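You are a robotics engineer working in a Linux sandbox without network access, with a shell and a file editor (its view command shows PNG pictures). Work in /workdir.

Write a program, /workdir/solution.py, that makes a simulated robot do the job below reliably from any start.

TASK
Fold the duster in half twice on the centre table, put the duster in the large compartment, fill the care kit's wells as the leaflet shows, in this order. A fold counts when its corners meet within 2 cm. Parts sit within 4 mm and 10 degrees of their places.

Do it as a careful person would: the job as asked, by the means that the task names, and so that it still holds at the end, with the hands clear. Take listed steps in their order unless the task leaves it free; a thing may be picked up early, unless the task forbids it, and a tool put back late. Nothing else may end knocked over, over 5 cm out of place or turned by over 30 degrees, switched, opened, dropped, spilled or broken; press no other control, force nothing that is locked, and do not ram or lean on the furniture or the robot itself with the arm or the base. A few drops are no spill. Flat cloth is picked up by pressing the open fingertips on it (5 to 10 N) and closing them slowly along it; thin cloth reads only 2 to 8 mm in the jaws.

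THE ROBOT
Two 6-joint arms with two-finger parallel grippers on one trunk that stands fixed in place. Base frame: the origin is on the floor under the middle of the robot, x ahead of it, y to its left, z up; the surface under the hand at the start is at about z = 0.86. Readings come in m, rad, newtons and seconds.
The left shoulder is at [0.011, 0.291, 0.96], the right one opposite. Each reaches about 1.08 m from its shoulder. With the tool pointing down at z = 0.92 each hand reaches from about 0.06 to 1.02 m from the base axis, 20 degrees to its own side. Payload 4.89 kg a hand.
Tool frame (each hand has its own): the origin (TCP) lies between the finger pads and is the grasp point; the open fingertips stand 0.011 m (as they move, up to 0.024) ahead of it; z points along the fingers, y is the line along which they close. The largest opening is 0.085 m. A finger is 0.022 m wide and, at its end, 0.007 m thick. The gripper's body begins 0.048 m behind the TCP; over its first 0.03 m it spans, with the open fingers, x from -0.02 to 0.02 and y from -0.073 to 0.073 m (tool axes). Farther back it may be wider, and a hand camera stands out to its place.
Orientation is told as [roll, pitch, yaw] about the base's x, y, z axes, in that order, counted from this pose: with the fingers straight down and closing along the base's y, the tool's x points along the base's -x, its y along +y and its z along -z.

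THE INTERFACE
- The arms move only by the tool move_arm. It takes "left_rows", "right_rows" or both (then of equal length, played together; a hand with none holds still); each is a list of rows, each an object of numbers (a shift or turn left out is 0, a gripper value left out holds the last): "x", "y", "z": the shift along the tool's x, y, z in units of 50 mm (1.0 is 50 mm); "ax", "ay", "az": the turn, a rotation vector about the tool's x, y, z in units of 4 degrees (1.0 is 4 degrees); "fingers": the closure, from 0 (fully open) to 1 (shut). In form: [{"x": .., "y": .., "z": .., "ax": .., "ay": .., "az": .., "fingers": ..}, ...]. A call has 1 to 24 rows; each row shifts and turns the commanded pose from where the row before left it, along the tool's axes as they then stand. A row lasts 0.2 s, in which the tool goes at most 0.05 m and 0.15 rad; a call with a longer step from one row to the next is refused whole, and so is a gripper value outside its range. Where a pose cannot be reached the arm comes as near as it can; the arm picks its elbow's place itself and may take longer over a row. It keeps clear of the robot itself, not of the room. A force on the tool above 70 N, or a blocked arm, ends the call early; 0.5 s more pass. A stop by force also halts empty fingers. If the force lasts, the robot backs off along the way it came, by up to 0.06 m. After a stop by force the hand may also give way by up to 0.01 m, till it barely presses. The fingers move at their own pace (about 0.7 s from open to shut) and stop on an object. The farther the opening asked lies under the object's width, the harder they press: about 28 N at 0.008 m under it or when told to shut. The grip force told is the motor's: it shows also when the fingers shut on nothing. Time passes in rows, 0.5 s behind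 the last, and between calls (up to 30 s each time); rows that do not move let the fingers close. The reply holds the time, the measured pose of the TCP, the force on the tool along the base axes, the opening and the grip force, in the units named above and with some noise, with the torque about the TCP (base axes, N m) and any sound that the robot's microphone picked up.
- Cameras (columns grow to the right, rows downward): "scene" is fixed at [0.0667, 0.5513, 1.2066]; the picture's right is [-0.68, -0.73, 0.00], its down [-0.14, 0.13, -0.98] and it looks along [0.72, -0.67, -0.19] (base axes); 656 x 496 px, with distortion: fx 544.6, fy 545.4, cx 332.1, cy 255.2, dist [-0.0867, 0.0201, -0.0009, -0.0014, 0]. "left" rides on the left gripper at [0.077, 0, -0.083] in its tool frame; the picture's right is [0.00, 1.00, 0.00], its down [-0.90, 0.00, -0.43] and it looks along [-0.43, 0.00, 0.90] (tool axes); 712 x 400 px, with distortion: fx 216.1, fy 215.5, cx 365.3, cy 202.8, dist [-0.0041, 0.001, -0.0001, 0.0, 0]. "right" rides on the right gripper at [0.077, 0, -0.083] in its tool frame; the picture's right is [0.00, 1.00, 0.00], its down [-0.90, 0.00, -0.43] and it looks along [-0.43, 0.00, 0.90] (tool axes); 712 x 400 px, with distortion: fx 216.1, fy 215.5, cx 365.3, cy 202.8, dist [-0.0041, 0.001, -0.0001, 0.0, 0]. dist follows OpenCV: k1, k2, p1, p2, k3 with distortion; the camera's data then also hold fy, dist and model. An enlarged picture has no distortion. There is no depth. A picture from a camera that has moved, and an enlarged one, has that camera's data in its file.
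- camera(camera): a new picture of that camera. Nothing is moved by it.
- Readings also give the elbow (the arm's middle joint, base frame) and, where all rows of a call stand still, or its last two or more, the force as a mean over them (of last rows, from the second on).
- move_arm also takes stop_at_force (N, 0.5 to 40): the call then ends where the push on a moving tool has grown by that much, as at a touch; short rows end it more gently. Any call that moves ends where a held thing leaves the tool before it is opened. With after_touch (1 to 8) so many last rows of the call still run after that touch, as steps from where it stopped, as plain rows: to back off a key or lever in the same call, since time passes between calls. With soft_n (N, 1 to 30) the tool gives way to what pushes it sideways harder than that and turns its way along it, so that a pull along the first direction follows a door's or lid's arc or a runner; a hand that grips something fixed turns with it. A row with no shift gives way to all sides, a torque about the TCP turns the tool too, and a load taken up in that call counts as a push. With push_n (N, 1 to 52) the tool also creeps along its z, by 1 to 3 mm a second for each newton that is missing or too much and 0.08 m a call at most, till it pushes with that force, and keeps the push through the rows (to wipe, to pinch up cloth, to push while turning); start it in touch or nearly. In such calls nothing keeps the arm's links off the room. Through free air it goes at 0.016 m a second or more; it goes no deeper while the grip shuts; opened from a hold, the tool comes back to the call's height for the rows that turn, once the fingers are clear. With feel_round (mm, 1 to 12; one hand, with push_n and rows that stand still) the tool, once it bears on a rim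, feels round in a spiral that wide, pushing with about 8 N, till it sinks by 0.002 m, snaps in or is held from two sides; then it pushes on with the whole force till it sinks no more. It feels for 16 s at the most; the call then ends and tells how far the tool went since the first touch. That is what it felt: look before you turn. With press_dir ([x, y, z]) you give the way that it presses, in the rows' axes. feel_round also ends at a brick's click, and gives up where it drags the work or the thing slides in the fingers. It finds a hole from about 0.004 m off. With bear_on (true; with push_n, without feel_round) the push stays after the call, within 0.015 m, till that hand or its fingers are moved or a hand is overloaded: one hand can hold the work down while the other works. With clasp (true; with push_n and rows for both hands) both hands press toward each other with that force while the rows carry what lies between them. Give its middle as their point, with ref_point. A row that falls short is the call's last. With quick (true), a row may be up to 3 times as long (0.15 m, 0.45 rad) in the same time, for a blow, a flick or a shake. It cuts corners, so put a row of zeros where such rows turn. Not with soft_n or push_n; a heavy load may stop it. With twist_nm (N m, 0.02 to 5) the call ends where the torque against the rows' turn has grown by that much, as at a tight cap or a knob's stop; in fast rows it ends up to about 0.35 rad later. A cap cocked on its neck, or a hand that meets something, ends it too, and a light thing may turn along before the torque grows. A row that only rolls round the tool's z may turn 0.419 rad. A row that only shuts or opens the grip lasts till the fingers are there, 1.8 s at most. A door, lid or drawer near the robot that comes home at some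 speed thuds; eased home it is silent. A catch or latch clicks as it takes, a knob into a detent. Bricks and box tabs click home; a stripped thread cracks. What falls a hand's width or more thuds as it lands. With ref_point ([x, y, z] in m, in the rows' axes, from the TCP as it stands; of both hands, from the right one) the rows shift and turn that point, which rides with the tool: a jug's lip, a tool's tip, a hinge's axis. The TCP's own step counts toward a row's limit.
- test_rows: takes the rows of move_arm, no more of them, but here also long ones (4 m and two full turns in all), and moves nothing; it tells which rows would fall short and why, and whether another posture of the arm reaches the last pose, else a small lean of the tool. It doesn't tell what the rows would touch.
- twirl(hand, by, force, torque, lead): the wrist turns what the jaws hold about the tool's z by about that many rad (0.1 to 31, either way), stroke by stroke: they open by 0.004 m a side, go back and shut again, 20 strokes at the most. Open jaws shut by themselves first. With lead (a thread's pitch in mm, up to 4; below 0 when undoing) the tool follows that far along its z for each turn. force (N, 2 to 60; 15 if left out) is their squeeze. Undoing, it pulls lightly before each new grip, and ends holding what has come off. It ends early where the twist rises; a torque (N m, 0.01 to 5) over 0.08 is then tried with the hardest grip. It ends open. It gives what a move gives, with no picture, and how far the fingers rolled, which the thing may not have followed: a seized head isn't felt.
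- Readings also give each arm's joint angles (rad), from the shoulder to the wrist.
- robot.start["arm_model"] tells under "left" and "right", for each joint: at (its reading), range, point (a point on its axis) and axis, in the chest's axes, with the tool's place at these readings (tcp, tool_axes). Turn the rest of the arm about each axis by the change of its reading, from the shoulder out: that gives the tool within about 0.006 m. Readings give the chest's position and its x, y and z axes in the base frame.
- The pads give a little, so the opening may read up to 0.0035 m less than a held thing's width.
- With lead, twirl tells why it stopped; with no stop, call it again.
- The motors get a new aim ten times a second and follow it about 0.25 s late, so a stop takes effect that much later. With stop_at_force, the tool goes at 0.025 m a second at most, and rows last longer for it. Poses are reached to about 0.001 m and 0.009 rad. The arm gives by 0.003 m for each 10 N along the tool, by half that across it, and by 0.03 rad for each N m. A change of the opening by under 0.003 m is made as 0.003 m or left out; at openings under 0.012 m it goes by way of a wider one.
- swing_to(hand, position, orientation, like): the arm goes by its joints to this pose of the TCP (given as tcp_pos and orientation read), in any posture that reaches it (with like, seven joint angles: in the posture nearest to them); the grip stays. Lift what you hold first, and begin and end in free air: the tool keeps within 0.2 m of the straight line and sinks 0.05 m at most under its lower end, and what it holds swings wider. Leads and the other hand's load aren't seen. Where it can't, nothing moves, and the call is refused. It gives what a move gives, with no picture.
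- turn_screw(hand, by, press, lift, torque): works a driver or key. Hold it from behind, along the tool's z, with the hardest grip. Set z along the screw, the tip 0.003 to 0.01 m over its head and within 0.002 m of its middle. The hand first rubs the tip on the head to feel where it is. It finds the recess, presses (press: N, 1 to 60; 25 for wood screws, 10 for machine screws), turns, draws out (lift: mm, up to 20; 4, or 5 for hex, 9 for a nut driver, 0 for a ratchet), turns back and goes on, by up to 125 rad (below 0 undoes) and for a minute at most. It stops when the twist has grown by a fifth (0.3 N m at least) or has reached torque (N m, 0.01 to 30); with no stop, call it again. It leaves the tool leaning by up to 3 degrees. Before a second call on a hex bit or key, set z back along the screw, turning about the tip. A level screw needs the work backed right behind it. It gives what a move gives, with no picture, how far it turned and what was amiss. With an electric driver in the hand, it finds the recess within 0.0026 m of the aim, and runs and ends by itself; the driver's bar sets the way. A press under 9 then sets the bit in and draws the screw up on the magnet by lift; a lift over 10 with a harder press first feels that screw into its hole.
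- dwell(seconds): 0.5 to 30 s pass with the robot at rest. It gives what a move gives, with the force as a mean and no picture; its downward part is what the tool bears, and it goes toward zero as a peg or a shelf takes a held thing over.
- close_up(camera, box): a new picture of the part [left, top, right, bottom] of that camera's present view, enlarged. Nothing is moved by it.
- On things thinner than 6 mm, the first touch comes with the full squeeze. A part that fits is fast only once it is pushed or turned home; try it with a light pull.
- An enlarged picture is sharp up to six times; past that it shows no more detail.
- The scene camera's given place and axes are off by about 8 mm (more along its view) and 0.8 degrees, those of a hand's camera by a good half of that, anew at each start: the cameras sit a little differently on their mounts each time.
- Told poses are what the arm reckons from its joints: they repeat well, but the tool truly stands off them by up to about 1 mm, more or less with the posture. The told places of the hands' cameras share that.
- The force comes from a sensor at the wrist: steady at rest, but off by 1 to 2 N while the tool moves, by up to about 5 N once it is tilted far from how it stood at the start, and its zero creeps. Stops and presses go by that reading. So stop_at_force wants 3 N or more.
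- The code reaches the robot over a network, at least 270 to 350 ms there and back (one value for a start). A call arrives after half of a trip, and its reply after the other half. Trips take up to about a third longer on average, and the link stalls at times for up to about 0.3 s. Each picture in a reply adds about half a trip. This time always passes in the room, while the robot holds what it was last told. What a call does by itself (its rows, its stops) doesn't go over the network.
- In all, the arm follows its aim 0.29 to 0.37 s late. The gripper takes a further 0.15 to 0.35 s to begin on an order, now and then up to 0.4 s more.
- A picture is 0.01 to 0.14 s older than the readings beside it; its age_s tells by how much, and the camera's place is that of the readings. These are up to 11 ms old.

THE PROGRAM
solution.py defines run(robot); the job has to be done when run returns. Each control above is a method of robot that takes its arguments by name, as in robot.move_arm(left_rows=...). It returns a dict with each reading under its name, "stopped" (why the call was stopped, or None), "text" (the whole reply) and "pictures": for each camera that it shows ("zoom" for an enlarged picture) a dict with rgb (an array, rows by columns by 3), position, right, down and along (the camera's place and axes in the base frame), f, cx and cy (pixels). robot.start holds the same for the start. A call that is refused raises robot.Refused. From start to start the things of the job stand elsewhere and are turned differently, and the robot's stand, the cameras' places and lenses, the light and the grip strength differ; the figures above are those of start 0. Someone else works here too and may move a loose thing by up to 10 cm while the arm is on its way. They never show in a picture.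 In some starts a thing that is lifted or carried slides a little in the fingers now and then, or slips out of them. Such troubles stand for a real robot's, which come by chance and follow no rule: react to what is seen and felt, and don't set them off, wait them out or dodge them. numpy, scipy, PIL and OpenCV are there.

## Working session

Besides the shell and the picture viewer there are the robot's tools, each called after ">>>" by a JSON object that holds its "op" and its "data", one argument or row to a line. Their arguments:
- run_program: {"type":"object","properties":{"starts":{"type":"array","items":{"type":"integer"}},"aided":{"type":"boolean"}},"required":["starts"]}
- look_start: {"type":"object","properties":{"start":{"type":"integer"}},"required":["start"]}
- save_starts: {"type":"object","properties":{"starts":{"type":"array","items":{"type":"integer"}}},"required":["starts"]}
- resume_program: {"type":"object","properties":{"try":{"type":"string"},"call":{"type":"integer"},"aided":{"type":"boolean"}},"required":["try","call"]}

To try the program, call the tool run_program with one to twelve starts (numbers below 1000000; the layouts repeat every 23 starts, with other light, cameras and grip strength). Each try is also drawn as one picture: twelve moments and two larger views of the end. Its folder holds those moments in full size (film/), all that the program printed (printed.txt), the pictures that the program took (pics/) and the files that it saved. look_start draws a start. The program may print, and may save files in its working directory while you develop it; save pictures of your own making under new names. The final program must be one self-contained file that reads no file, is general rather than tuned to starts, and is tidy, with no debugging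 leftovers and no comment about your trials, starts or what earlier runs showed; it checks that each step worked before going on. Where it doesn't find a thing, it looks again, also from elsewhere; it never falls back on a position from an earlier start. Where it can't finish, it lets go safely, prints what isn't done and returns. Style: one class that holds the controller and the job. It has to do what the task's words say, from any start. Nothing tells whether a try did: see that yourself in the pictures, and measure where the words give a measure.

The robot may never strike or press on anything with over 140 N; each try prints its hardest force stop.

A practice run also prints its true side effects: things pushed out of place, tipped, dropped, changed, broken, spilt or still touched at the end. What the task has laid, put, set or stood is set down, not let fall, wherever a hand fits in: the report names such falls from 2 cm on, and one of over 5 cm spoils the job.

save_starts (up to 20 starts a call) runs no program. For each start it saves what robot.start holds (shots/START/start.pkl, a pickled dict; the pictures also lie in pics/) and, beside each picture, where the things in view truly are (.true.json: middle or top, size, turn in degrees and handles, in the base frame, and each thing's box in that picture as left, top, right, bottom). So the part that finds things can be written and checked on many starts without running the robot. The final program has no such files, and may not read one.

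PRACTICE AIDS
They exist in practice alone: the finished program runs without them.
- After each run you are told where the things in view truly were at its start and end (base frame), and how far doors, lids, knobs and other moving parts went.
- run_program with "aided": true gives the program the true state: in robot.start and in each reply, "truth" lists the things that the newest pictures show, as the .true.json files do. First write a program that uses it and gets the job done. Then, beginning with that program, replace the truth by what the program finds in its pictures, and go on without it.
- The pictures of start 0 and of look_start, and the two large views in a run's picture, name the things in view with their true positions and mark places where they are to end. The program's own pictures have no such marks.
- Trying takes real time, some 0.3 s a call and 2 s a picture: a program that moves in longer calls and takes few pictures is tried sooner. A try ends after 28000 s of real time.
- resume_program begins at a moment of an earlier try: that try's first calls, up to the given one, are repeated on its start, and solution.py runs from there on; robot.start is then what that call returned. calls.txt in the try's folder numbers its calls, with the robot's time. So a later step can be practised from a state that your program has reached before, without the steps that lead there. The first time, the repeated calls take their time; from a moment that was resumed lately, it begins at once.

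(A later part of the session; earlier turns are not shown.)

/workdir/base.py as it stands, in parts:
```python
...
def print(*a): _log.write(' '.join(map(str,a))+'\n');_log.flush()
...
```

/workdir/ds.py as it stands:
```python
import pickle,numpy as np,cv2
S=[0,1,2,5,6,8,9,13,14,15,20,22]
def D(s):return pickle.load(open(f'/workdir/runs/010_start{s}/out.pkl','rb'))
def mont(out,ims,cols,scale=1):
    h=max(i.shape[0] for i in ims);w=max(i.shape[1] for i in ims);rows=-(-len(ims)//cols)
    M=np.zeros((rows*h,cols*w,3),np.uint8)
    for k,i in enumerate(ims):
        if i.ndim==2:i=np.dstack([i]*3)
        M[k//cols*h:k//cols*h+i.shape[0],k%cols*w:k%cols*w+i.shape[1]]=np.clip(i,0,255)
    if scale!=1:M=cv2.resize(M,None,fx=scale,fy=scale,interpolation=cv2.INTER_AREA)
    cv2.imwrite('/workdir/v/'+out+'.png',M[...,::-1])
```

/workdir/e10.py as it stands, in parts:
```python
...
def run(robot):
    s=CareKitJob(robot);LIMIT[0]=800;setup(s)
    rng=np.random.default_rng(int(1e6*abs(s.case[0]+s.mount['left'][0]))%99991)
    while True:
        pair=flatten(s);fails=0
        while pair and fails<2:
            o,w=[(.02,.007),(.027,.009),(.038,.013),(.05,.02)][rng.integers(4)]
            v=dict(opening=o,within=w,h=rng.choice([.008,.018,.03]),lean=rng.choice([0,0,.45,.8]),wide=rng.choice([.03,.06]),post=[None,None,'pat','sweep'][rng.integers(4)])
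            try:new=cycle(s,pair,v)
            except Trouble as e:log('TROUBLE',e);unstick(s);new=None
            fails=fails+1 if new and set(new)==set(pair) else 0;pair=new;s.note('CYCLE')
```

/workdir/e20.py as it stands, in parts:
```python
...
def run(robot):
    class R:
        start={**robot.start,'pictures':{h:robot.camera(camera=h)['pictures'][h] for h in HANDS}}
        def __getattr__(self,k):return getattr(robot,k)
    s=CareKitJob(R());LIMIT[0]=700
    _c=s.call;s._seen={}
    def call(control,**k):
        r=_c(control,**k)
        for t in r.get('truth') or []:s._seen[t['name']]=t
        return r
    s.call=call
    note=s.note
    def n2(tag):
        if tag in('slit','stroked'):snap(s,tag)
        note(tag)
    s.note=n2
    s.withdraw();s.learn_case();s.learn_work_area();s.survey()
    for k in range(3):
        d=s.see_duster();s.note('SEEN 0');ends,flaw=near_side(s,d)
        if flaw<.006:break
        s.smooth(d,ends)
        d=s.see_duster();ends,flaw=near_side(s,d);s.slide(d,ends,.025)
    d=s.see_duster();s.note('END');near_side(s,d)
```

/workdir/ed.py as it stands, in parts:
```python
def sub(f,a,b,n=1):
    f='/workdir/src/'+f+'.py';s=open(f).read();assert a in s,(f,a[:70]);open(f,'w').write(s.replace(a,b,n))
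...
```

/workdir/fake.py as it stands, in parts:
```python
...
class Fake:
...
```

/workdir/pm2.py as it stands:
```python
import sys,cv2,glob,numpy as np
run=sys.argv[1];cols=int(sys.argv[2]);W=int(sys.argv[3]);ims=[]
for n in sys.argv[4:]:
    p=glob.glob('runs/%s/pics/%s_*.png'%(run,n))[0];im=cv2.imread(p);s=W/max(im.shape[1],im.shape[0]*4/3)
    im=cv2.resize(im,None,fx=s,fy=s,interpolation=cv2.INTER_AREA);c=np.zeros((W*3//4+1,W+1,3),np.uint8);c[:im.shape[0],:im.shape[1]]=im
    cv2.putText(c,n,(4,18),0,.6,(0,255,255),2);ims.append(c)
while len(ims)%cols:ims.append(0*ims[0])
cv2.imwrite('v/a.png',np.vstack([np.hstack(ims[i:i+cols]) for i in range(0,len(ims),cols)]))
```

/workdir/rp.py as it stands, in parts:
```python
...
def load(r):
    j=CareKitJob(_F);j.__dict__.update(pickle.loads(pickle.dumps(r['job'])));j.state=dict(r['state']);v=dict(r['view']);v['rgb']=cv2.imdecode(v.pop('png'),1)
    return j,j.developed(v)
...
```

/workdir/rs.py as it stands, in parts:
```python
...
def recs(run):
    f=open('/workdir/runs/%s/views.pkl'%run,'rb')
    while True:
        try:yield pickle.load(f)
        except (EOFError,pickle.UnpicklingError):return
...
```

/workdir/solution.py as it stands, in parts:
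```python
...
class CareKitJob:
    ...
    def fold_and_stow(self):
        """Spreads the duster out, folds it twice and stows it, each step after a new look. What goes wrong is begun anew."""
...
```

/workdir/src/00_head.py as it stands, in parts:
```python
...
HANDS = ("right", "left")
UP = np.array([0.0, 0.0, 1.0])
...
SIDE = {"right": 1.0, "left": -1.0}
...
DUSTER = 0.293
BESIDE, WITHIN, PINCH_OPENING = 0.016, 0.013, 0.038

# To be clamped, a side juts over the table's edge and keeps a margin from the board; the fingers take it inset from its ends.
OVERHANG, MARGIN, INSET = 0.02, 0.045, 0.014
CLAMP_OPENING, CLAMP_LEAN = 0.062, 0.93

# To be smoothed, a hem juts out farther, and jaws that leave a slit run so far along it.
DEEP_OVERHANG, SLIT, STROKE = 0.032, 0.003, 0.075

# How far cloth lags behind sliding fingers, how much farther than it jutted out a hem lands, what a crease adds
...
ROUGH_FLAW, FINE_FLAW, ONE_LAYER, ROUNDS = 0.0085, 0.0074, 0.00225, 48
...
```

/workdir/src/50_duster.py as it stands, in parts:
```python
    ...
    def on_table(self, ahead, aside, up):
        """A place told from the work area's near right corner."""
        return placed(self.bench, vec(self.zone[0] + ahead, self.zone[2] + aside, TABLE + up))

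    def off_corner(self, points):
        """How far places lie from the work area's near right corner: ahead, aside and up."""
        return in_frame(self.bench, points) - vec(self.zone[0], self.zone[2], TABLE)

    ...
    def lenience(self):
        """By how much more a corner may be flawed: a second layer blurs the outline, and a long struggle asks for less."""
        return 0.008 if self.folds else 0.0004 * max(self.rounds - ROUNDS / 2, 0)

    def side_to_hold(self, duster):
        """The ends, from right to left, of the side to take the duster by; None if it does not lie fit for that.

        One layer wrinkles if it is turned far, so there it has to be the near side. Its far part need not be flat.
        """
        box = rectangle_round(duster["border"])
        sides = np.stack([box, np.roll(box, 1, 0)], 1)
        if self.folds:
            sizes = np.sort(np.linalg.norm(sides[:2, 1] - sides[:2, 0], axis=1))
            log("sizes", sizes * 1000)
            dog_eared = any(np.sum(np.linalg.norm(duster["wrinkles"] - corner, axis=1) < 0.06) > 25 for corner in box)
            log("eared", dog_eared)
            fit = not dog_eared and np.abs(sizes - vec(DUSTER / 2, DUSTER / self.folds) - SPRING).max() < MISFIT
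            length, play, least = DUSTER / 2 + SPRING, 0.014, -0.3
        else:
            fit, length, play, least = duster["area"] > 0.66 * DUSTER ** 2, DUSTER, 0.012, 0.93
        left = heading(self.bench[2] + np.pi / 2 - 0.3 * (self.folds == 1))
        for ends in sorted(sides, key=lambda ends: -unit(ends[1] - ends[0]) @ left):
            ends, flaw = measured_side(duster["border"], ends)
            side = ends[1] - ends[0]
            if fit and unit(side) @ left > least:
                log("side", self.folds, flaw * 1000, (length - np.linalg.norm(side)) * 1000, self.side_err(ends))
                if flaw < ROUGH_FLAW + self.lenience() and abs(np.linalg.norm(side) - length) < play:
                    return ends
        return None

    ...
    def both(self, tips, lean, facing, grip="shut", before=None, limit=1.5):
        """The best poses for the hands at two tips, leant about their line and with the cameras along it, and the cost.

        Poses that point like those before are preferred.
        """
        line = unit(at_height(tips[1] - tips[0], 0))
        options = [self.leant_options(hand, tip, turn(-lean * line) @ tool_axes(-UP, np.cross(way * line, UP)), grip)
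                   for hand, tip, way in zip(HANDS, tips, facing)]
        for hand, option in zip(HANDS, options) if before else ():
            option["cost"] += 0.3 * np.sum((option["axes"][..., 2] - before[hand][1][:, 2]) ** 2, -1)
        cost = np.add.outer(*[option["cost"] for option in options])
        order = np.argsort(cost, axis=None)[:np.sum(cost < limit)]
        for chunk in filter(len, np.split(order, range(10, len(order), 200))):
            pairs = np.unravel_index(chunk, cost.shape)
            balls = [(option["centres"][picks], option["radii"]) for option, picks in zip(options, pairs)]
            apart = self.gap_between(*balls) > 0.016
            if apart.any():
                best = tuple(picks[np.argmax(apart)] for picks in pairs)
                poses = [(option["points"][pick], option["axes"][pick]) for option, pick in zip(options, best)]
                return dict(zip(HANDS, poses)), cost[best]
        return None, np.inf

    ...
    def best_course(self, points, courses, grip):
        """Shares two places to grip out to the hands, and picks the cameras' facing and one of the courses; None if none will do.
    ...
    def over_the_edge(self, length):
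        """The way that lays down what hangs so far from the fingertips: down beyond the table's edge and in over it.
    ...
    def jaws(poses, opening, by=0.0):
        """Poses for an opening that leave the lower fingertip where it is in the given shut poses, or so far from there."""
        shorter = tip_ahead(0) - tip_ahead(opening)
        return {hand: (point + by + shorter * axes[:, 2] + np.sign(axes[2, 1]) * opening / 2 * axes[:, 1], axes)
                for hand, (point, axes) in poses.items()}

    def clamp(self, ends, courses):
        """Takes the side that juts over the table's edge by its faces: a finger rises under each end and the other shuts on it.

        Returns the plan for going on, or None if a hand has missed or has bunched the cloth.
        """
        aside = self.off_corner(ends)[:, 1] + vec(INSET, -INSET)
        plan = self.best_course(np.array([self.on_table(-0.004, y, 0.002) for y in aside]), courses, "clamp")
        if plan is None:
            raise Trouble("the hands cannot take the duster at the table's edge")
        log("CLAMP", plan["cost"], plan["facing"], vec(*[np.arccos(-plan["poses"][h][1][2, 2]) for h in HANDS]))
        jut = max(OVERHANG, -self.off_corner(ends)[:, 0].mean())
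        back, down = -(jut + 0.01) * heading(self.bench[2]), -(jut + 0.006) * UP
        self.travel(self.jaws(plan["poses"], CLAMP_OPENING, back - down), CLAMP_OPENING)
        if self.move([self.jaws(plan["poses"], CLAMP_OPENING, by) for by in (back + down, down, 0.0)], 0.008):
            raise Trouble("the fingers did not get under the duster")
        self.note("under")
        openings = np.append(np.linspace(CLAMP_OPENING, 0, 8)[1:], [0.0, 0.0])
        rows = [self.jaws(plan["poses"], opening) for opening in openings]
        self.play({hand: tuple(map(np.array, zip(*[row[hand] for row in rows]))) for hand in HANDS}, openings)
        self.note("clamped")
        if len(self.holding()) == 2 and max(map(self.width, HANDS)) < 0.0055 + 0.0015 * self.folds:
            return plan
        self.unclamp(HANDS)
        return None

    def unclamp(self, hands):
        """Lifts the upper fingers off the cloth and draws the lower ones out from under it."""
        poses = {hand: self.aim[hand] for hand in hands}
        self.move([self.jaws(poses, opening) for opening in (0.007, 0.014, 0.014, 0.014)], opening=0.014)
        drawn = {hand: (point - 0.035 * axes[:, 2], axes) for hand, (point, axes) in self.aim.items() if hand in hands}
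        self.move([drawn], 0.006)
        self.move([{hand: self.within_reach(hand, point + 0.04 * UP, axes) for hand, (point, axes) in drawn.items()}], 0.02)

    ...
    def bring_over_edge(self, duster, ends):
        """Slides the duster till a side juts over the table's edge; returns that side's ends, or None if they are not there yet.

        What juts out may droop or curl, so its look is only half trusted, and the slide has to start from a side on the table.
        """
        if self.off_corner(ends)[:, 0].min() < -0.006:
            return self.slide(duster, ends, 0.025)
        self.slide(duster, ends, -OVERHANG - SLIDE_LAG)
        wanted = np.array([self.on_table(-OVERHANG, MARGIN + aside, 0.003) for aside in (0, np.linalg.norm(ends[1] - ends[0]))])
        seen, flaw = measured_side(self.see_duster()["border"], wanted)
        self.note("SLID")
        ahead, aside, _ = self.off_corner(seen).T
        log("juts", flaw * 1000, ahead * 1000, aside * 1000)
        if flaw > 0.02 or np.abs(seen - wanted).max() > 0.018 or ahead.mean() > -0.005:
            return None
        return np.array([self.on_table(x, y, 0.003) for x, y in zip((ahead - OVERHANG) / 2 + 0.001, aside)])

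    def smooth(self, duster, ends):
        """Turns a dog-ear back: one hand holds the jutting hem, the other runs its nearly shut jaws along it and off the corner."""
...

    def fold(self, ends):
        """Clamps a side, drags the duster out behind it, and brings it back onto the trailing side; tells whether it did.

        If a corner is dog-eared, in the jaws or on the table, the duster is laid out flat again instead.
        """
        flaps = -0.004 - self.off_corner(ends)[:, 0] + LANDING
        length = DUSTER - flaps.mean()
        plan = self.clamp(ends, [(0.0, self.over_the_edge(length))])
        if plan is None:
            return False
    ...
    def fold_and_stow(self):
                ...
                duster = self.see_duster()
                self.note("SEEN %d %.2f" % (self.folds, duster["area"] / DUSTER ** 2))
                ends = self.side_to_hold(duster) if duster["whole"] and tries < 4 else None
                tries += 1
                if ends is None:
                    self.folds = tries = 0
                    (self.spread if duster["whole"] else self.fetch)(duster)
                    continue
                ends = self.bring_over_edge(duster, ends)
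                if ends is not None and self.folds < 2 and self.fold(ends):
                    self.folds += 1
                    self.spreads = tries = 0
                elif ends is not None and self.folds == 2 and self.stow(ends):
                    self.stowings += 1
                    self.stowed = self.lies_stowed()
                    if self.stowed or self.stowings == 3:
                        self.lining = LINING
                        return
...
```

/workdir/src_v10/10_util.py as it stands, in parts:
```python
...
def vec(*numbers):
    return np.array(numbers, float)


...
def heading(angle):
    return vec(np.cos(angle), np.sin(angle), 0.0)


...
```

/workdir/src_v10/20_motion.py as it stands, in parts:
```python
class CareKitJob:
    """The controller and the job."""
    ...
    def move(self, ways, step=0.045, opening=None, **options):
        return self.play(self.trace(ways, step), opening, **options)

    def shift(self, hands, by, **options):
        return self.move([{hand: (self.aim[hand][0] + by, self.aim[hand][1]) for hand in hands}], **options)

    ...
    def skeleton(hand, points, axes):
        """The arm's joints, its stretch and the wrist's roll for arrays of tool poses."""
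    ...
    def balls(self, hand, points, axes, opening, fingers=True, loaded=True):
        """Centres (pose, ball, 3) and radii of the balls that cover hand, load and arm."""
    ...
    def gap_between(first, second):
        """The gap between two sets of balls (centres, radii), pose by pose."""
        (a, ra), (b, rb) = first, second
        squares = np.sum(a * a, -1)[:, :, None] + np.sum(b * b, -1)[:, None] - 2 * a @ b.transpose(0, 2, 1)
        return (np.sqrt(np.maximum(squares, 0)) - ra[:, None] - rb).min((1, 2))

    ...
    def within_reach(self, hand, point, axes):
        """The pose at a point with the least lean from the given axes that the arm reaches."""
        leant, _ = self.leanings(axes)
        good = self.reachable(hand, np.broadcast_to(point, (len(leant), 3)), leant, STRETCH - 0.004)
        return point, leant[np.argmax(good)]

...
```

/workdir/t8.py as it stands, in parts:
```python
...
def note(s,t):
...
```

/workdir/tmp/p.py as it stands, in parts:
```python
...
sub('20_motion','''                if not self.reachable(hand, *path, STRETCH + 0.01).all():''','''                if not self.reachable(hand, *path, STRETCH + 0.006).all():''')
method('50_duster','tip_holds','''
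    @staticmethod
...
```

```bash
cd /workdir && cat rp.py && cat > t37.py <<'E'
from rp import *
import pickle
def jobat(run,t):
    f=open('runs/%s/views.pkl'%run,'rb');best=None
    while True:
        try:d=pickle.load(f)
        except EOFError:break
        if d['t']<=t+1:best=d
    j=CareKitJob(fake.Fake(0));j.__dict__.update(best['job']);j.state.update(best['state']);return j
names=['link']*16+['body']*5+['cam','cam','cam2']+['shaft']*5+['w-k']*4+['k-r']*4+['fore']*7+['elb']*3+['upper']*3
def closest(j,poses,op=.038):
    (a,ra),(b,rb)=(j.balls(h,poses[h][0][None],poses[h][1][None],op,fingers=False) for h in HANDS)
    D=np.linalg.norm(a[0][:,None]-b[0],axis=-1)-ra[:,None]-rb
    seen={}
    for k in np.argsort(D,axis=None):
        i,l=np.unravel_index(k,D.shape);seen.setdefault((names[i],names[l]),round(D[i,l]*1000))
        if len(seen)>6:break
    return seen
if __name__=='__main__':
  for run,t,P in(('036_start2008',276,[[134.4,130.9],[278.9,70.5]]),('033_start1019',308,[[119.4,130.4],[308.3,35.5]]),('033_start1019',349,[[123.0,50.6],[257.2,23.8]])):
    j=jobat(run,t);pts=np.array([j.on_table(x/1000,y/1000,.003) for x,y in P])
    plan=j.best_course(pts,[(0.,j.over_the_edge(.265))],'pinch')
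    print(run,plan['cost'],plan['facing'])
    for h in HANDS:
        p,a=plan['poses'][h];s=j.skeleton(h,p[None],a[None]);print(h,p.round(3),'z',a[:,2].round(2),'x',a[:,0].round(2),{k:s[k][0].round(3).tolist() for k in('wrist','knuckle','root','stretch','roll')})
    print(closest(j,plan['poses']))
    up={h:j.within_reach(h,p+.06*UP,a) for h,(p,a) in plan['poses'].items()}
    print(closest(j,up))
E
PYTHONPATH=.:$PYTHONPATH python3 t37.py
```

```text
# replay of dumped views
import sys,time,pickle,glob
sys.path.insert(0,'/workdir')
def log(*a):pass
exec(''.join(open(f).read() for f in sorted(glob.glob('/workdir/src/[0-8]*.py'))))
from ds import mont
import fake
TN=dict(zip(PARTS,['fret oil bottle','polish bottle','guitar slide','dusting brush','lube stick','bridge pin tube','wax pot','pick tin']))
CareKitJob.err=CareKitJob.note=CareKitJob.cloth_err=lambda *a:''
def recs(run):
    f=open('/workdir/runs/%s/views.pkl'%run,'rb')
    while True:
        try:yield pickle.load(f)
        except (EOFError,pickle.UnpicklingError):return
_F=fake.Fake(0)
def load(r):
    j=CareKitJob(_F);j.__dict__.update(pickle.loads(pickle.dumps(r['job'])));j.state=dict(r['state']);v=dict(r['view']);v['rgb']=cv2.imdecode(v.pop('png'),1)
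    return j,j.developed(v)
def tr(r,name):
    return next((t for t in r['truth'] or [] if t['name']==TN.get(name,name)),None)
def draw(j,n,v,p,im,col=(255,0,255)):
    for c,pts,pix,nn,sh in j.outlines(n,v,p['foot'][None],p['axis'][None],16):
        for q,w in zip(pix[0],sh[0]):
            if w>0 and np.abs(q).max()<2000:cv2.circle(im,tuple(np.round(q).astype(int).tolist()),2,col,-1)
    return im
def text(im,s):cv2.putText(im,s,(4,20),0,0.7,(255,255,0),2);return im

def paint(j,d,truth=None,hold=None):
    c=d['cells'];im=np.clip(d['colours']*170,0,255).astype(np.uint8).copy();o=c[0,0];R=turn(j.bench[2]*UP)
    px=lambda p:tuple(np.round(((vec(*p)-o)@R)[1::-1]*1000).astype(int).tolist())
    for p in d['border'][::3]:cv2.circle(im,px(p),0,(0,0,255),-1)
    for k in d['corners']:
        cv2.circle(im,px(k['point']),4,(0,0,0),1);cv2.putText(im,'%d'%(k['mark']*100),np.add(px(k['point']),(5,-5)).tolist(),0,0.55,(0,0,0),2)
    for i,p in enumerate(truth or []):cv2.drawMarker(im,px(p),(0,160,0),0,12,2)
    if hold is not None:cv2.line(im,px(hold['points'][0]),px(hold['points'][1]),(255,0,255) if hold['inward'] is None else (0,120,255),2)
    return im
036_start2008 1.3620657907163967 (-1, -1)
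right [0.785 0.183 0.887] z [ 0.39 -0.04 -0.92] x [-0.92  0.09 -0.39] {'wrist': [0.691, 0.191, 1.11], 'knuckle': [0.613, 0.136, 1.08], 'root': [0.691, 0.027, 1.08], 'stretch': 0.782, 'roll': 0.669}
left [0.933 0.12  0.886] z [ 0.12 -0.1  -0.99] x [-0.76  0.63 -0.15] {'wrist': [0.905, 0.143, 1.126], 'knuckle': [0.808, 0.159, 1.113], 'root': [0.83, 0.291, 1.113], 'stretch': 0.795, 'roll': 0.522}
{('w-k', 'k-r'): 17, ('w-k', 'fore'): 17, ('w-k', 'w-k'): 18, ('shaft', 'w-k'): 24, ('shaft', 'k-r'): 27, ('body', 'cam'): 31, ('shaft', 'fore'): 34}
{('w-k', 'w-k'): 3, ('shaft', 'w-k'): 6, ('w-k', 'k-r'): 7, ('shaft', 'k-r'): 16, ('body', 'cam'): 30, ('w-k', 'fore'): 31, ('body', 'w-k'): 44}
033_start1019 1.8963915731844656 (-1, -1)
right [0.768 0.182 0.887] z [ 0.43 -0.07 -0.9 ] x [-0.89  0.15 -0.43] {'wrist': [0.664, 0.199, 1.105], 'knuckle': [0.588, 0.142, 1.074], 'root': [0.669, 0.035, 1.074], 'stretch': 0.768, 'roll': 0.753}
left [0.959 0.088 0.887] z [ 0.28 -0.27 -0.92] x [-0.67  0.64 -0.39] {'wrist': [0.891, 0.153, 1.11], 'knuckle': [0.797, 0.167, 1.078], 'root': [0.818, 0.3, 1.078], 'stretch': 0.777, 'roll': 0.568}
{('w-k', 'fore'): 19, ('shaft', 'w-k'): 22, ('shaft', 'k-r'): 27, ('body', 'w-k'): 27, ('body', 'k-r'): 33, ('shaft', 'fore'): 36, ('w-k', 'k-r'): 37}
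{('shaft', 'w-k'): 22, ('w-k', 'fore'): 23, ('shaft', 'k-r'): 27, ('body', 'w-k'): 27, ('body', 'k-r'): 33, ('shaft', 'fore'): 35, ('w-k', 'k-r'): 37}
033_start1019 0.9290835077889594 (-1, -1)
right [0.772 0.102 0.887] z [ 0.43 -0.08 -0.9 ] x [-0.88  0.17 -0.43] {'wrist': [0.669, 0.123, 1.105], 'knuckle': [0.589, 0.072, 1.072], 'root': [0.661, -0.041, 1.072], 'stretch': 0.719, 'roll': 0.706}
left [0.911 0.075 0.886] z [ 0.1  -0.02 -1.  ] x [-0.98  0.19 -0.1 ] {'wrist': [0.887, 0.08, 1.127], 'knuckle': [0.79, 0.103, 1.117], 'root': [0.822, 0.233, 1.117], 'stretch': 0.8, 'roll': -0.045}
{('body', 'cam'): 16, ('w-k', 'w-k'): 18, ('w-k', 'k-r'): 25, ('shaft', 'w-k'): 27, ('shaft', 'k-r'): 39, ('shaft', 'cam'): 39, ('w-k', 'fore'): 40}
{('w-k', 'w-k'): 3, ('shaft', 'w-k'): 12, ('body', 'cam'): 12, ('w-k', 'k-r'): 17, ('shaft', 'k-r'): 30, ('shaft', 'cam'): 34, ('body', 'cam2'): 42}
```

```bash
cd /workdir && grep -n "def measured_side" -A32 src/15_cloth.py; for r in runs/033_* runs/036_*; do echo -n "${r:5:3} ${r:14} : "; awk '$2=="SEEN"{a=$4} $2=="side" && $3==0 {printf "%s/%s/%s ", a,$4,$5} $2=="SPREAD"{printf "S "} $2=="FOLDED"{printf "F "} $2=="verdict"{printf "v%s%s%s ",substr($3,1,1),substr($4,1,1),substr($5,1,1)}' $r/log.txt; echo; done
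```

```text
84:def measured_side(border, ends):
85-    """Moves the rough ends of a side to where its line meets those of the sides next to it; also tells its worst flaw."""
86-    ends = np.array(ends)
87-    for _ in range(4):
88-        along = unit(ends[1] - ends[0])
89-        inward, flaws = np.cross(along, UP), []
90-        for end, way in zip(ends, (along, -along)):
91-            s, t = (border - end) @ way, (border - end) @ inward
92-            hem, side = t[(s > 0.018) & (s < 0.05) & (np.abs(t) < 0.04)], s[(t > 0.018) & (t < 0.055) & (np.abs(s) < 0.04)]
93-            if min(len(hem), len(side)) < 8:
94-                return ends, np.inf
95-            end += np.median(hem) * inward + np.median(side) * way
96-            flaws += [np.linalg.norm(border - end, axis=1).min(), 2 * hem.std(), 2 * side.std()]
97-    return ends, max(flaws)
033 1003 : S S 1.01/3.9/-2.0 F F 
033 1007 : S 0.72/8.1/9.5 F F 
033 1012 : S S 1.00/2.9/-1.5 F F 
033 1015 : S S 0.91/2.2/-3.0 F F 
033 1019 : S S S S S S 1.00/4.9/-1.9 F F 
033 1024 : S S 0.73/11.5/1.9 S 1.01/3.3/-2.6 0.84/3.1/6.1 0.87/4.9/1.8 0.86/10.4/9.2 S 1.02/3.3/-5.5 F F 
033 1025 : S S 0.75/13.3/21.0 S 0.94/3.2/-2.2 F F 
033 1036 : S 0.91/7.1/0.281 0.93/4.4/5.5 0.92/5.9/12.8 S 0.99/4.4/-1.249 1.01/10.0/-4.2 S 1.00/6.1/0.074 1.01/7.3/-4.0 F F 
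033 1041 : S S 0.92/3.8/-2.1 F F 
033 1047 : S S 0.98/5.6/0.077 0.98/7.0/-1.022 0.93/5.4/1.9 
033 1056 : S S S 0.91/4.5/12.3 S 0.98/2.5/9.5 F S S S S 0.96/4.8/1.484 F F 
033 72 : S S S S S 0.94/5.9/-0.31 F F 
036 107 : S S S S S S S S S S 0.85/8.6/7.6 S 0.68/9.5/-2.9 S 1.01/4.4/-3.5 vFFF F vFFF F 
036 110 : S S 0.88/4.7/3.9 vTTF 1.01/7.8/-5.3 vFFF F vFFF F 
036 111 : S S S 0.88/4.4/26.5 S 0.87/4.8/-3.3 vFFF F vFFF F 
036 2001 : S 0.81/7.0/2.2 vFFF F vFFF F 
036 2002 : S 0.91/5.2/0.012 vFFF F vFFF F 
036 2003 : S S 1.00/3.3/-0.5 vFFF F vFFF F 
036 2004 : S S 0.90/2.9/-1.6 vTFF 1.02/3.2/-5.5 0.83/3.4/1.9 0.90/5.1/-1.7 S 1.01/4.3/-6.0 vTFF 1.01/3.3/-6.0 vFFF F vFFF F 
036 2005 : S S 0.71/inf/0.85 S S 0.75/4.0/73.9 S 0.77/4.9/-5.4 vFFT 1.03/5.9/-5.1 vFFF F vFFF F 
036 2006 : S S 0.80/5.6/1.8 vFFF F vFFF F 
036 2007 : S S 0.98/3.8/0.009 vFFF F vFFF F 
036 2008 : S S S S S S 0.91/3.1/-3.7 vFFF F vFFF F 
036 2009 : S S S 0.96/4.6/0.443 vFFF F vFFF F 
```

```bash
cd /workdir && cat ed.py && cp src_v10/00_head.py src_v10/50_duster.py src/ && cat > tmp/a.py <<'E'
from ed import sub
sub('00_head','''CLAMP_OPENING, CLAMP_LEAN = 0.062, 0.93
''','''CLAMP_OPENING, CLAMP_LEAN = 0.062, 0.93

# The most that a dog-ear may cut off a corner to be smoothed, and the slit and the stroke of the jaws that do it.
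DOG_EAR, SLIT, STROKE = 0.022, 0.003, 0.075
''')
sub('50_duster','''                if flaw < ROUGH_FLAW + self.lenience() and abs(np.linalg.norm(side) - length) < play:
''','''                mendable = not self.folds and flaw <= corner_cuts(duster["border"], ends).max() < DOG_EAR
                if (mendable or flaw < ROUGH_FLAW + self.lenience()) and abs(np.linalg.norm(side) - length) < play:
''')
sub('50_duster','''        if flaw > 0.02 or np.abs''','''        if flaw > DOG_EAR or np.abs''')
sub('50_duster','''    def fold(self, ends):
''','''    def smooth(self, ends, hand):
        """Turns a dog-ear back: both hands clamp the jutting hem, and one runs its nearly shut jaws off the corner."""
        along = heading(self.bench[2] + np.pi / 2)
        places, stroke = ends + np.outer([0.6, -0.6], STROKE * along), -SIDE[hand] * STROKE * along
        last = self.clamping_places(places)
        last[HANDS.index(hand)] += stroke
        if self.clamp(places, [(0.0, lambda span: [(last, CLAMP_LEAN)])]):
            shut = {hand: self.aim[hand]}
            for opening in (0.014, SLIT):
                self.move([self.jaws(shut, opening)] * 2, opening=opening)
            self.note("slit")
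            self.shift([hand], stroke, step=0.005)
            self.note("stroked")
            self.unclamp(HANDS)
            self.note("SMOOTHED")

    def fold(self, ends):
''')
sub('50_duster','''    def clamp(self, ends, courses):
''','''    def clamping_places(self, ends):
        return np.array([self.on_table(-0.004, y, 0.002) for y in self.off_corner(ends)[:, 1] + vec(INSET, -INSET)])

    def clamp(self, ends, courses):
''')
sub('50_duster','''        aside = self.off_corner(ends)[:, 1] + vec(INSET, -INSET)
        plan = self.best_course(np.array([self.on_table(-0.004, y, 0.002) for y in aside]), courses, "clamp")
''','''        plan = self.best_course(self.clamping_places(ends), courses, "clamp")
''')
sub('50_duster','''                ends = self.bring_over_edge(duster, ends)
''','''                eared = corner_cuts(duster["border"], ends) > ROUGH_FLAW
                ends = self.bring_over_edge(duster, ends)
                if ends is not None and not self.folds:
                    for hand in itertools.compress(HANDS, eared):
                        self.smooth(ends, hand)
''')
sub('15_cloth','''def measured_side(border, ends):
''','''def corner_cuts(border, corners):
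    """How far a border stays from each of some corners."""
    return np.linalg.norm(border - corners[:, None], axis=-1).min(1)


def measured_side(border, ends):
''')
sub('15_cloth','''            flaws += [np.linalg.norm(border - end, axis=1).min(), 2 * hem.std(), 2 * side.std()]
    return ends, max(flaws)''','''            flaws += [2 * hem.std(), 2 * side.std()]
    return ends, max(*flaws, *corner_cuts(border, ends))''')
sub('50_duster','''self.gap_between(*balls) > 0.016''','''self.gap_between(*balls) > (PINCH_GAP if grip == "pinch" else 0.016)''')
sub('00_head','''BESIDE, WITHIN, PINCH_OPENING = 0.016, 0.013, 0.038
''','''BESIDE, WITHIN, PINCH_OPENING = 0.016, 0.013, 0.038
PINCH_GAP = 0.03
''')
E
PYTHONPATH=.:$PYTHONPATH python3 tmp/a.py && cat > t38.py <<'E'
# effect of the arms' gap at a pinch on the logged spreads
from t37 import *
import re,ast
G=globals()
for run in sorted(glob.glob('runs/036_*')+glob.glob('runs/033_*')):
    o=[];R=list(recs(run[5:]))
    for l in open(run+'/log.txt'):
        if ' SPREAD ' in l:
            t=float(l.split()[0]);P=ast.literal_eval(l[l.index('[['):]);r=[r for r in R if r['t']<=t+1][-1]
            j=CareKitJob(fake.Fake(0));j.__dict__.update(r['job']);pts=np.array([j.on_table(x/1000,y/1000,.003) for x,y in P]);c=[]
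            for g in(.016,.03):
                CareKitJob.both.__globals__['PINCH_GAP']=g
                plan=j.best_course(pts,[(0.,j.over_the_edge(.265))],'pinch')
                if not plan:c.append('none');continue
                up={h:j.within_reach(h,p+.06*UP,a) for h,(p,a) in plan['poses'].items()}
                c.append('%.2f(%d)'%(plan['cost'],min(closest(j,up).values())))
            if c[0]!=c[1]:o.append('>'.join(c))
            else:o.append('=' if c[0]=='none' or int(c[0].split('(')[1][:-1])>20 else '='+c[0])
    print(run[5:],' '.join(o),flush=True)
E
PYTHONPATH=.:$PYTHONPATH timeout 550 python3 t38.py
```

```text
def sub(f,a,b,n=1):
    f='/workdir/src/'+f+'.py';s=open(f).read();assert a in s,(f,a[:70]);open(f,'w').write(s.replace(a,b,n))
def method(f,name,new):
    """replace a whole method"""
    import re
    f='/workdir/src/'+f+'.py';s=open(f).read();m=re.search(r'(    @staticmethod\n)?    def '+name+r'\(.*?(?=\n    (def |@static|# ----)|\Z)',s,re.S);assert m,name
    open(f,'w').write(s[:m.start()]+new.strip('\n')+'\n'+s[m.end():] if new.strip() else s[:m.start()]+s[m.end()+1:])
033_start1003 = =
033_start1007 0.08(18)>0.24(33)
033_start1012 = =
033_start1015 0.01(24)>0.03(31) =
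033_start1019 = = 1.90(22)>2.37(37) 0.93(3)>1.30(16) = =
033_start1024 = = 0.02(24)>0.02(66) =
033_start1025 0.04(38)>0.05(41) 0.25(18)>0.30(31) =
033_start1036 = = =
033_start1041 0.04(34)>0.07(40) =
033_start1047 = =
033_start1056 0.02(28)>0.02(31) = = = = 0.01(34)>0.01(74) = =
033_start72 0.03(20)>0.08(43) 0.56(14)>0.74(27) 0.12(17)>0.13(38) 0.07(22)>0.07(32) 0.03(21)>0.03(40)
036_start107 = 0.08(19)>0.14(36) 0.08(23)>0.09(33) = 0.15(29)>0.22(40) 0.03(19)>0.03(44) = = 0.00(20)>0.06(33) 0.01(17)>0.01(58) = =
036_start110 0.08(16)>0.24(32) =
036_start111 = 2.77(29)>none 0.22(17)>0.25(28) 0.31(43)>0.87(42)
036_start2001 0.01(26)>0.04(33)
036_start2002 =
036_start2003 = 1.10(24)>1.12(51)
036_start2004 0.01(24)>0.03(30) = =
036_start2005 = 0.27(32)>0.29(39) = = =
036_start2006 0.05(28)>0.16(40) 0.23(22)>0.28(35)
036_start2007 0.01(19)>0.08(29) =
036_start2008 = = 1.36(3)>1.91(30) = = 1.67(37)>2.01(29)
036_start2009 = 1.71(6)>2.13(43) 0.12(18)>0.13(39)
```

```bash
cd /workdir && python3 - <<'E'
s=open('e20.py').read()
s=s[:s.index("    for k in range(3):")]+"    s.fold_and_stow();s.note('END')\n"
s=s.replace('LIMIT[0]=700','LIMIT[0]=800')
open('e21.py','w').write(s)
E
sed -i 's/        for _ in range(3):\n            try:/XX/' src/60_job.py; ./mk.sh e21.py; python3 -m pyflakes solution.py 2>/dev/null | head
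```

```text
(no output)
```

>>> {"op": "resume_program", "data": {
  "try": "037_start119",
  "call": 242,
  "aided": true
}}

```text
start 119: the program ran to its end; ended at 986 s after 147 calls; force stops 0; side effects: none; picture: runs/040_start119/film.png
truly, at the start (base frame, m): duster middle [0.703, 0.336, 0.882], its own corners [[0.735, 0.224, 0.861], [0.737, 0.336, 0.861], [0.687, 0.45, 0.861], [0.682, 0.276, 0.877]], 18% lying open; centre table top [1.015, 0.2, 0.86], turned 90.0 degrees; large compartment top [0.779, -0.061, 0.875], turned -90.0 degrees; polish bottle middle [0.618, -0.189, 0.92], turned 168.0 degrees; fret oil bottle middle [0.642, 0.043, 0.911], turned -139.0 degrees; dusting brush middle [0.633, -0.039, 0.906], turned -90.0 degrees; guitar slide middle [0.633, -0.093, 0.899], turned -90.0 degrees; bridge pin tube middle [0.584, -0.041, 0.885], turned -100.0 degrees; lube stick middle [0.586, -0.137, 0.883], turned -4.0 degrees; pick tin middle [0.603, -0.332, 0.887], turned -68.0 degrees; wax pot middle [0.643, -0.138, 0.888], turned -98.0 degrees
truly, at the end (base frame, m): duster middle [0.771, -0.061, 0.879], its own corners [[0.7, -0.132, 0.877], [0.701, -0.131, 0.876], [0.704, -0.127, 0.892], [0.7, -0.129, 0.883]], 27% lying open; centre table top [1.015, 0.2, 0.86], turned 90.0 degrees; large compartment top [0.779, -0.061, 0.875], turned -90.0 degrees; polish bottle middle [0.618, -0.189, 0.92], turned 168.0 degrees; fret oil bottle middle [0.642, -0.266, 0.911], turned -159.0 degrees; dusting brush middle [0.633, -0.039, 0.906], turned -90.0 degrees; guitar slide middle [0.633, -0.093, 0.899], turned -90.0 degrees; bridge pin tube middle [0.584, -0.041, 0.885], turned -100.0 degrees; lube stick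 middle [0.586, -0.137, 0.883], turned -4.0 degrees; pick tin middle [0.603, -0.332, 0.887], turned -68.0 degrees; wax pot middle [0.643, -0.138, 0.888], turned -99.0 degrees; care kit case middle [0.779, -0.12, 0.883], turned -90.0 degrees; packing work board middle [0.745, -0.12, 0.865], turned -90.0 degrees; guitar lead middle [1.122, -0.027, 0.876]
truly, parts that move: gummed tape dispenser lever turns from 0 (shut) to 40 (open) degrees: -0 at the start, -0 to -0 on the way, -0 at the end; guitar high e string slides from 0 (shut) to 4 (open) mm: -0 at the start, -0 to -0 on the way, -0 at the end
```

```bash
cd /workdir && grep -v search runs/040_start119/log.txt | cut -c1-190; ls runs/040_start119/pics | grep png | tail -16 | tr '\n' ' '
```

```text
 670 spot 0.651 [0.782, -0.124, 0.0]
 696 mount right [0.979, 0.981, 0.979] [2.9, -2.0, -7.2, 4.5, 2.2, -6.1] [777.3, -119.1, 11.4]
 720 mount left [0.928, 0.929, 0.93] [0.6, -5.0, -2.4, 17.3, 6.1, -8.0] [778.8, -120.4, 12.7]
 756 SEEN 0 1.01 0.99 (331,46,1) (59,61,13) (46,338,15) (331,339,2) | tips (-108,-458,286) (153,201,377) w [85.1, 84.7] 0/0
 756 side 0 18.8 -4.9 true-seen [[[22,20,13]],[[12,-1,15]]]
 756 SLIDE 0 -0.014 [-58.6, 2.6]
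 771 SLID 0.99 (271,46,1) (-5,66,11) (-16,342,7) (275,339,2) | tips (-108,-458,286) (153,199,378) w [85.1, 84.7] 0/0
 771 juts 14.2 [-20.8, -22.2] [43.9, 342.9]
 771 CLAMP 0.089 (-1, 1) [0.93, 0.79]
 780 under 0.99 (271,46,1) (0,63,17) (-14,342,11) (275,339,2) | tips (21,103,22) (21,287,20) w [61.9, 61.9] 0/0
 782 clamped 0.99 (269,45,1) (-1,64,15) (-16,341,10) (272,340,2) | tips (-3,103,2) (-4,284,4) w [2.1, 2.8] 24/4
 786 slit 1.0 (269,45,1) (-1,63,15) (-16,341,10) (272,340,2) | tips (-2,103,2) (-4,284,4) w [2.4, 2.8] 0/5
 791 stroked 1.0 (268,44,1) (-26,55,6) (-17,340,11) (271,340,2) | tips (-2,28,3) (-4,284,4) w [2.1, 2.8] 0/4
 797 SMOOTHED 0.99 (268,44,1) (-26,55,4) (-21,339,-1) (271,340,2) | tips (-25,27,69) (-24,282,71) w [14.0, 13.6] 0/0
 797 CLAMP 0.182 (1, -1) [0.93, 0.72]
 809 under 0.99 (268,44,1) (-9,68,30) (-16,335,28) (271,340,2) | tips (20,58,22) (24,329,18) w [61.9, 61.9] 0/0
 811 clamped 0.96 (260,42,1) (-14,72,11) (-23,331,24) (264,339,2) | tips (-3,58,1) (-4,329,3) w [2.4, 2.1] 8/8
 827 out 0.88 (30,32,3) (275,69,48) (280,331,56) (16,329,3) | tips (278,58,29) (280,330,29) w [2.1, 2.1] 7/9
 830 apex 0.57 (29,32,3) (162,72,133) (164,331,144) (16,330,1) | tips (162,58,115) (164,330,116) w [2.1, 2.1] 7/8
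 830 trailing 3.0 0.348 [28.9, 14.2] true-seen [[[0,1,3]],[[1,1,1]]]
 830 verdict False False False
 836 down 0.51 (22,35,3) (39,59,24) (19,316,32) (16,330,2) | tips (52,45,11) (40,316,12) w [2.1, 2.1] 7/9
 841 free 0.51 (22,35,4) (34,52,13) (17,325,10) (16,330,2) | tips (32,45,80) (20,316,81) w [14.0, 14.0] 0/0
 841 FOLDED
 848 SEEN 1 0.52 0.51 (22,35,4) (34,52,13) (17,325,10) (16,330,2) | tips (-109,-459,286) (153,200,377) w [84.7, 85.1] 0/0
 848 sizes [151.8, 304.7]
 848 eared False
 848 side 1 3.7 -145.8 true-seen [[[-1,4,4],[11,21,13]],[[5,-4,10],[3,1,2]]]
 848 side 1 3.1 1.7 true-seen [[[6,-4,10],[4,1,2]],[]]
 848 SLIDE 1 1.5 [28.8, -66.3]
 869 SLID 0.51 (272,40,4) (255,54,13) (-21,51,4) (-22,50,-8) | tips (-109,-459,286) (154,200,375) w [84.7, 85.1] 0/0
 869 juts 3.0 [-19.9, -16.1] [45.9, 195.8]
 869 CLAMP 0.122 (-1, 1) [0.93, 0.93]
 878 under 0.51 (272,40,4) (255,54,13) (-15,56,25) (-21,52,18) | tips (18,62,22) (19,179,21) w [61.9, 61.9] 0/0
 881 clamped 0.51 (270,41,4) (252,55,13) (-21,51,18) (-23,51,17) | tips (-4,60,3) (-5,182,1) w [3.5, 3.2] 9/23
 897 out 0.46 (35,15,6) (38,19,1) (276,48,50) (274,48,52) | tips (281,59,29) (280,181,25) w [2.8, 2.4] 23/23
 900 apex 0.29 (36,15,6) (40,19,1) (162,50,139) (161,50,142) | tips (162,59,117) (162,181,119) w [2.4, 2.4] 23/24
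 900 trailing 5.5 3.9 [29.5, 10.5] true-seen [[[6,-1,6],[10,3,1]],[]]
 900 verdict False False False
 905 down 0.26 (34,16,3) (39,18,1) (38,23,29) (36,23,30) | tips (52,32,13) (32,151,14) w [2.8, 2.4] 23/23
 911 free 0.27 (34,15,1) (40,16,1) (32,19,14) (28,16,5) | tips (32,29,81) (16,154,85) w [13.6, 13.6] 0/0
 911 FOLDED
 916 SEEN 2 0.27 0.27 (34,15,1) (40,16,1) (32,19,14) (28,16,5) | tips (-109,-459,286) (153,201,378) w [84.7, 84.7] 0/0
 916 sizes [155.6, 156.3]
 916 eared False
 916 side 2 3.7 0.178 true-seen [[[3,5,1],[9,6,1],[1,9,14],[-3,6,5]],[]]
 916 SLIDE 2 -0.16 [-41.1, 24.4]
 931 SLID 0.25 (-18,48,-2) (-11,49,-3) (-21,53,10) (-24,51,2) | tips (-108,-459,286) (153,199,377) w [84.7, 84.7] 0/0
 931 juts 3.7 [-22.0, -22.0] [45.0, 197.0]
 938 spot 0.609 [0.776, -0.118, 0.0]
 938 CLAMP 0.09 (-1, 1) [0.93, 0.93]
 947 under 0.25 (-17,50,15) (-11,49,11) (-14,57,28) (-20,53,22) | tips (20,62,23) (19,180,23) w [61.9, 61.9] 0/0
 950 clamped 0.25 (-19,50,17) (-13,49,11) (-21,54,22) (-24,53,21) | tips (-2,59,5) (-4,182,5) w [5.6, 4.9] 17/23
 952 STOW [-1.0, -0.011, 0.0] 0.6
 958 hang 0.06 (278,-233,223) (278,-234,214) (280,-230,225) (279,-230,227) | tips (281,-223,200) (282,-102,202) w [4.6, 3.8] 14/23
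 958 watch 1.0
 962 watch 0.988
 967 down 0.24 (164,-234,49) (167,-235,42) (164,-232,54) (162,-233,55) | tips (174,-225,32) (174,-102,32) w [4.6, 3.8] 15/24
 967 leans [0.528, 0.555]
 972 STOWED 0.27 (144,-234,17) (145,-233,16) (148,-229,32) (144,-231,23) | tips (164,-230,104) (163,-99,104) w [14.3, 14.0] 0/0
 981 spot 0.619 [0.776, -0.118, 0.0]
 985 stowed sizes [150.5, 153.2] 0.256
 985 END 0.27 (144,-234,17) (145,-233,16) (148,-229,32) (144,-231,23) | tips (220,-164,264) (-101,261,285) w [85.1, 14.0] 0/0
358_zoom.png 360_zoom.png 361_zoom.png 375_zoom.png 376_zoom.png 383_zoom.png 393_zoom.png 402_zoom.png 403_zoom.png 411_zoom.png 419_zoom.png 423_zoom.png 429_right.png 431_right.png 440_zoom.png 443_zoom.png 
```

```bash
cd /workdir && ls runs/040_start119/pics | grep png | tail -20 | head -6 | tr '\n' ' '; python3 pm2.py 040_start119 3 500 $(ls runs/040_start119/pics | grep png | tail -19 | head -6 | cut -c1-3) 383 411 443
```

```text
339_zoom.png 342_zoom.png 350_zoom.png 357_zoom.png 358_zoom.png 360_zoom.png 
```

View /workdir/v/a.png

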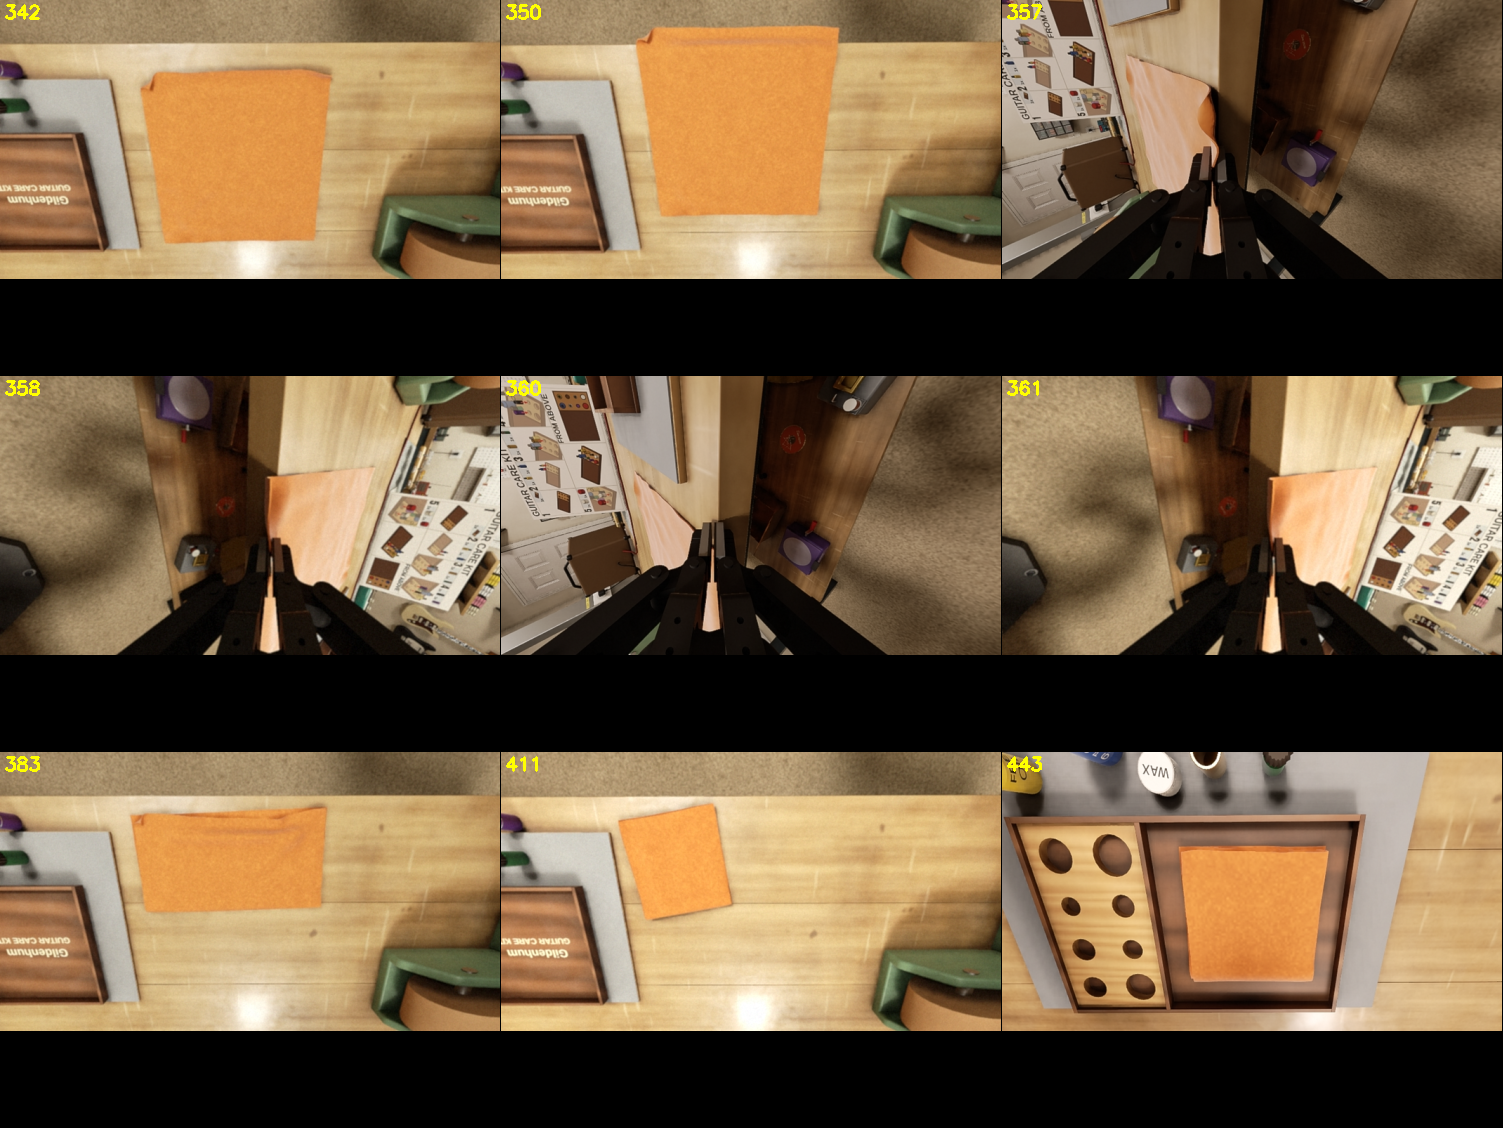

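>>> {"op": "resume_program", "data": {
  "try": "037_start119",
  "call": 379,
  "aided": true
}}

```text
start 119: the program ran to its end; ended at 1918 s after 329 calls; force stops 0; side effects: ck duster is still touched; picture: runs/041_start119/film.png
truly, at the start (base frame, m): duster middle [0.703, 0.336, 0.882], its own corners [[0.735, 0.224, 0.861], [0.737, 0.336, 0.861], [0.687, 0.45, 0.861], [0.682, 0.276, 0.877]], 18% lying open; centre table top [1.015, 0.2, 0.86], turned 90.0 degrees; large compartment top [0.779, -0.061, 0.875], turned -90.0 degrees; polish bottle middle [0.618, -0.189, 0.92], turned 168.0 degrees; fret oil bottle middle [0.642, 0.043, 0.911], turned -139.0 degrees; dusting brush middle [0.633, -0.039, 0.906], turned -90.0 degrees; guitar slide middle [0.633, -0.093, 0.899], turned -90.0 degrees; bridge pin tube middle [0.584, -0.041, 0.885], turned -100.0 degrees; lube stick middle [0.586, -0.137, 0.883], turned -4.0 degrees; pick tin middle [0.603, -0.332, 0.887], turned -68.0 degrees; wax pot middle [0.643, -0.138, 0.888], turned -98.0 degrees
truly, at the end (base frame, m): duster middle [0.51, 0.293, 1.056], its own corners [[0.506, 0.435, 1.204], [0.507, 0.158, 1.187], [0.523, 0.148, 0.919], [0.519, 0.419, 0.917]], 14% lying open; centre table top [1.015, 0.2, 0.86], turned 90.0 degrees; large compartment top [0.779, -0.061, 0.875], turned -90.0 degrees; polish bottle middle [0.618, -0.189, 0.92], turned 168.0 degrees; fret oil bottle middle [0.642, -0.266, 0.911], turned -159.0 degrees; dusting brush middle [0.633, -0.039, 0.906], turned -90.0 degrees; guitar slide middle [0.633, -0.093, 0.899], turned -90.0 degrees; bridge pin tube middle [0.584, -0.041, 0.885], turned -100.0 degrees; lube stick middle [0.586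, -0.137, 0.883], turned -4.0 degrees; pick tin middle [0.603, -0.332, 0.887], turned -68.0 degrees; wax pot middle [0.643, -0.138, 0.888], turned -99.0 degrees
truly, parts that move: gummed tape dispenser lever turns from 0 (shut) to 40 (open) degrees: -0 at the start, -0 to -0 on the way, -0 at the end; guitar b tuning peg turns from -360 (shut) to 360 (open) degrees: 0 at the start, 0 to 0 on the way, 0 at the end
```

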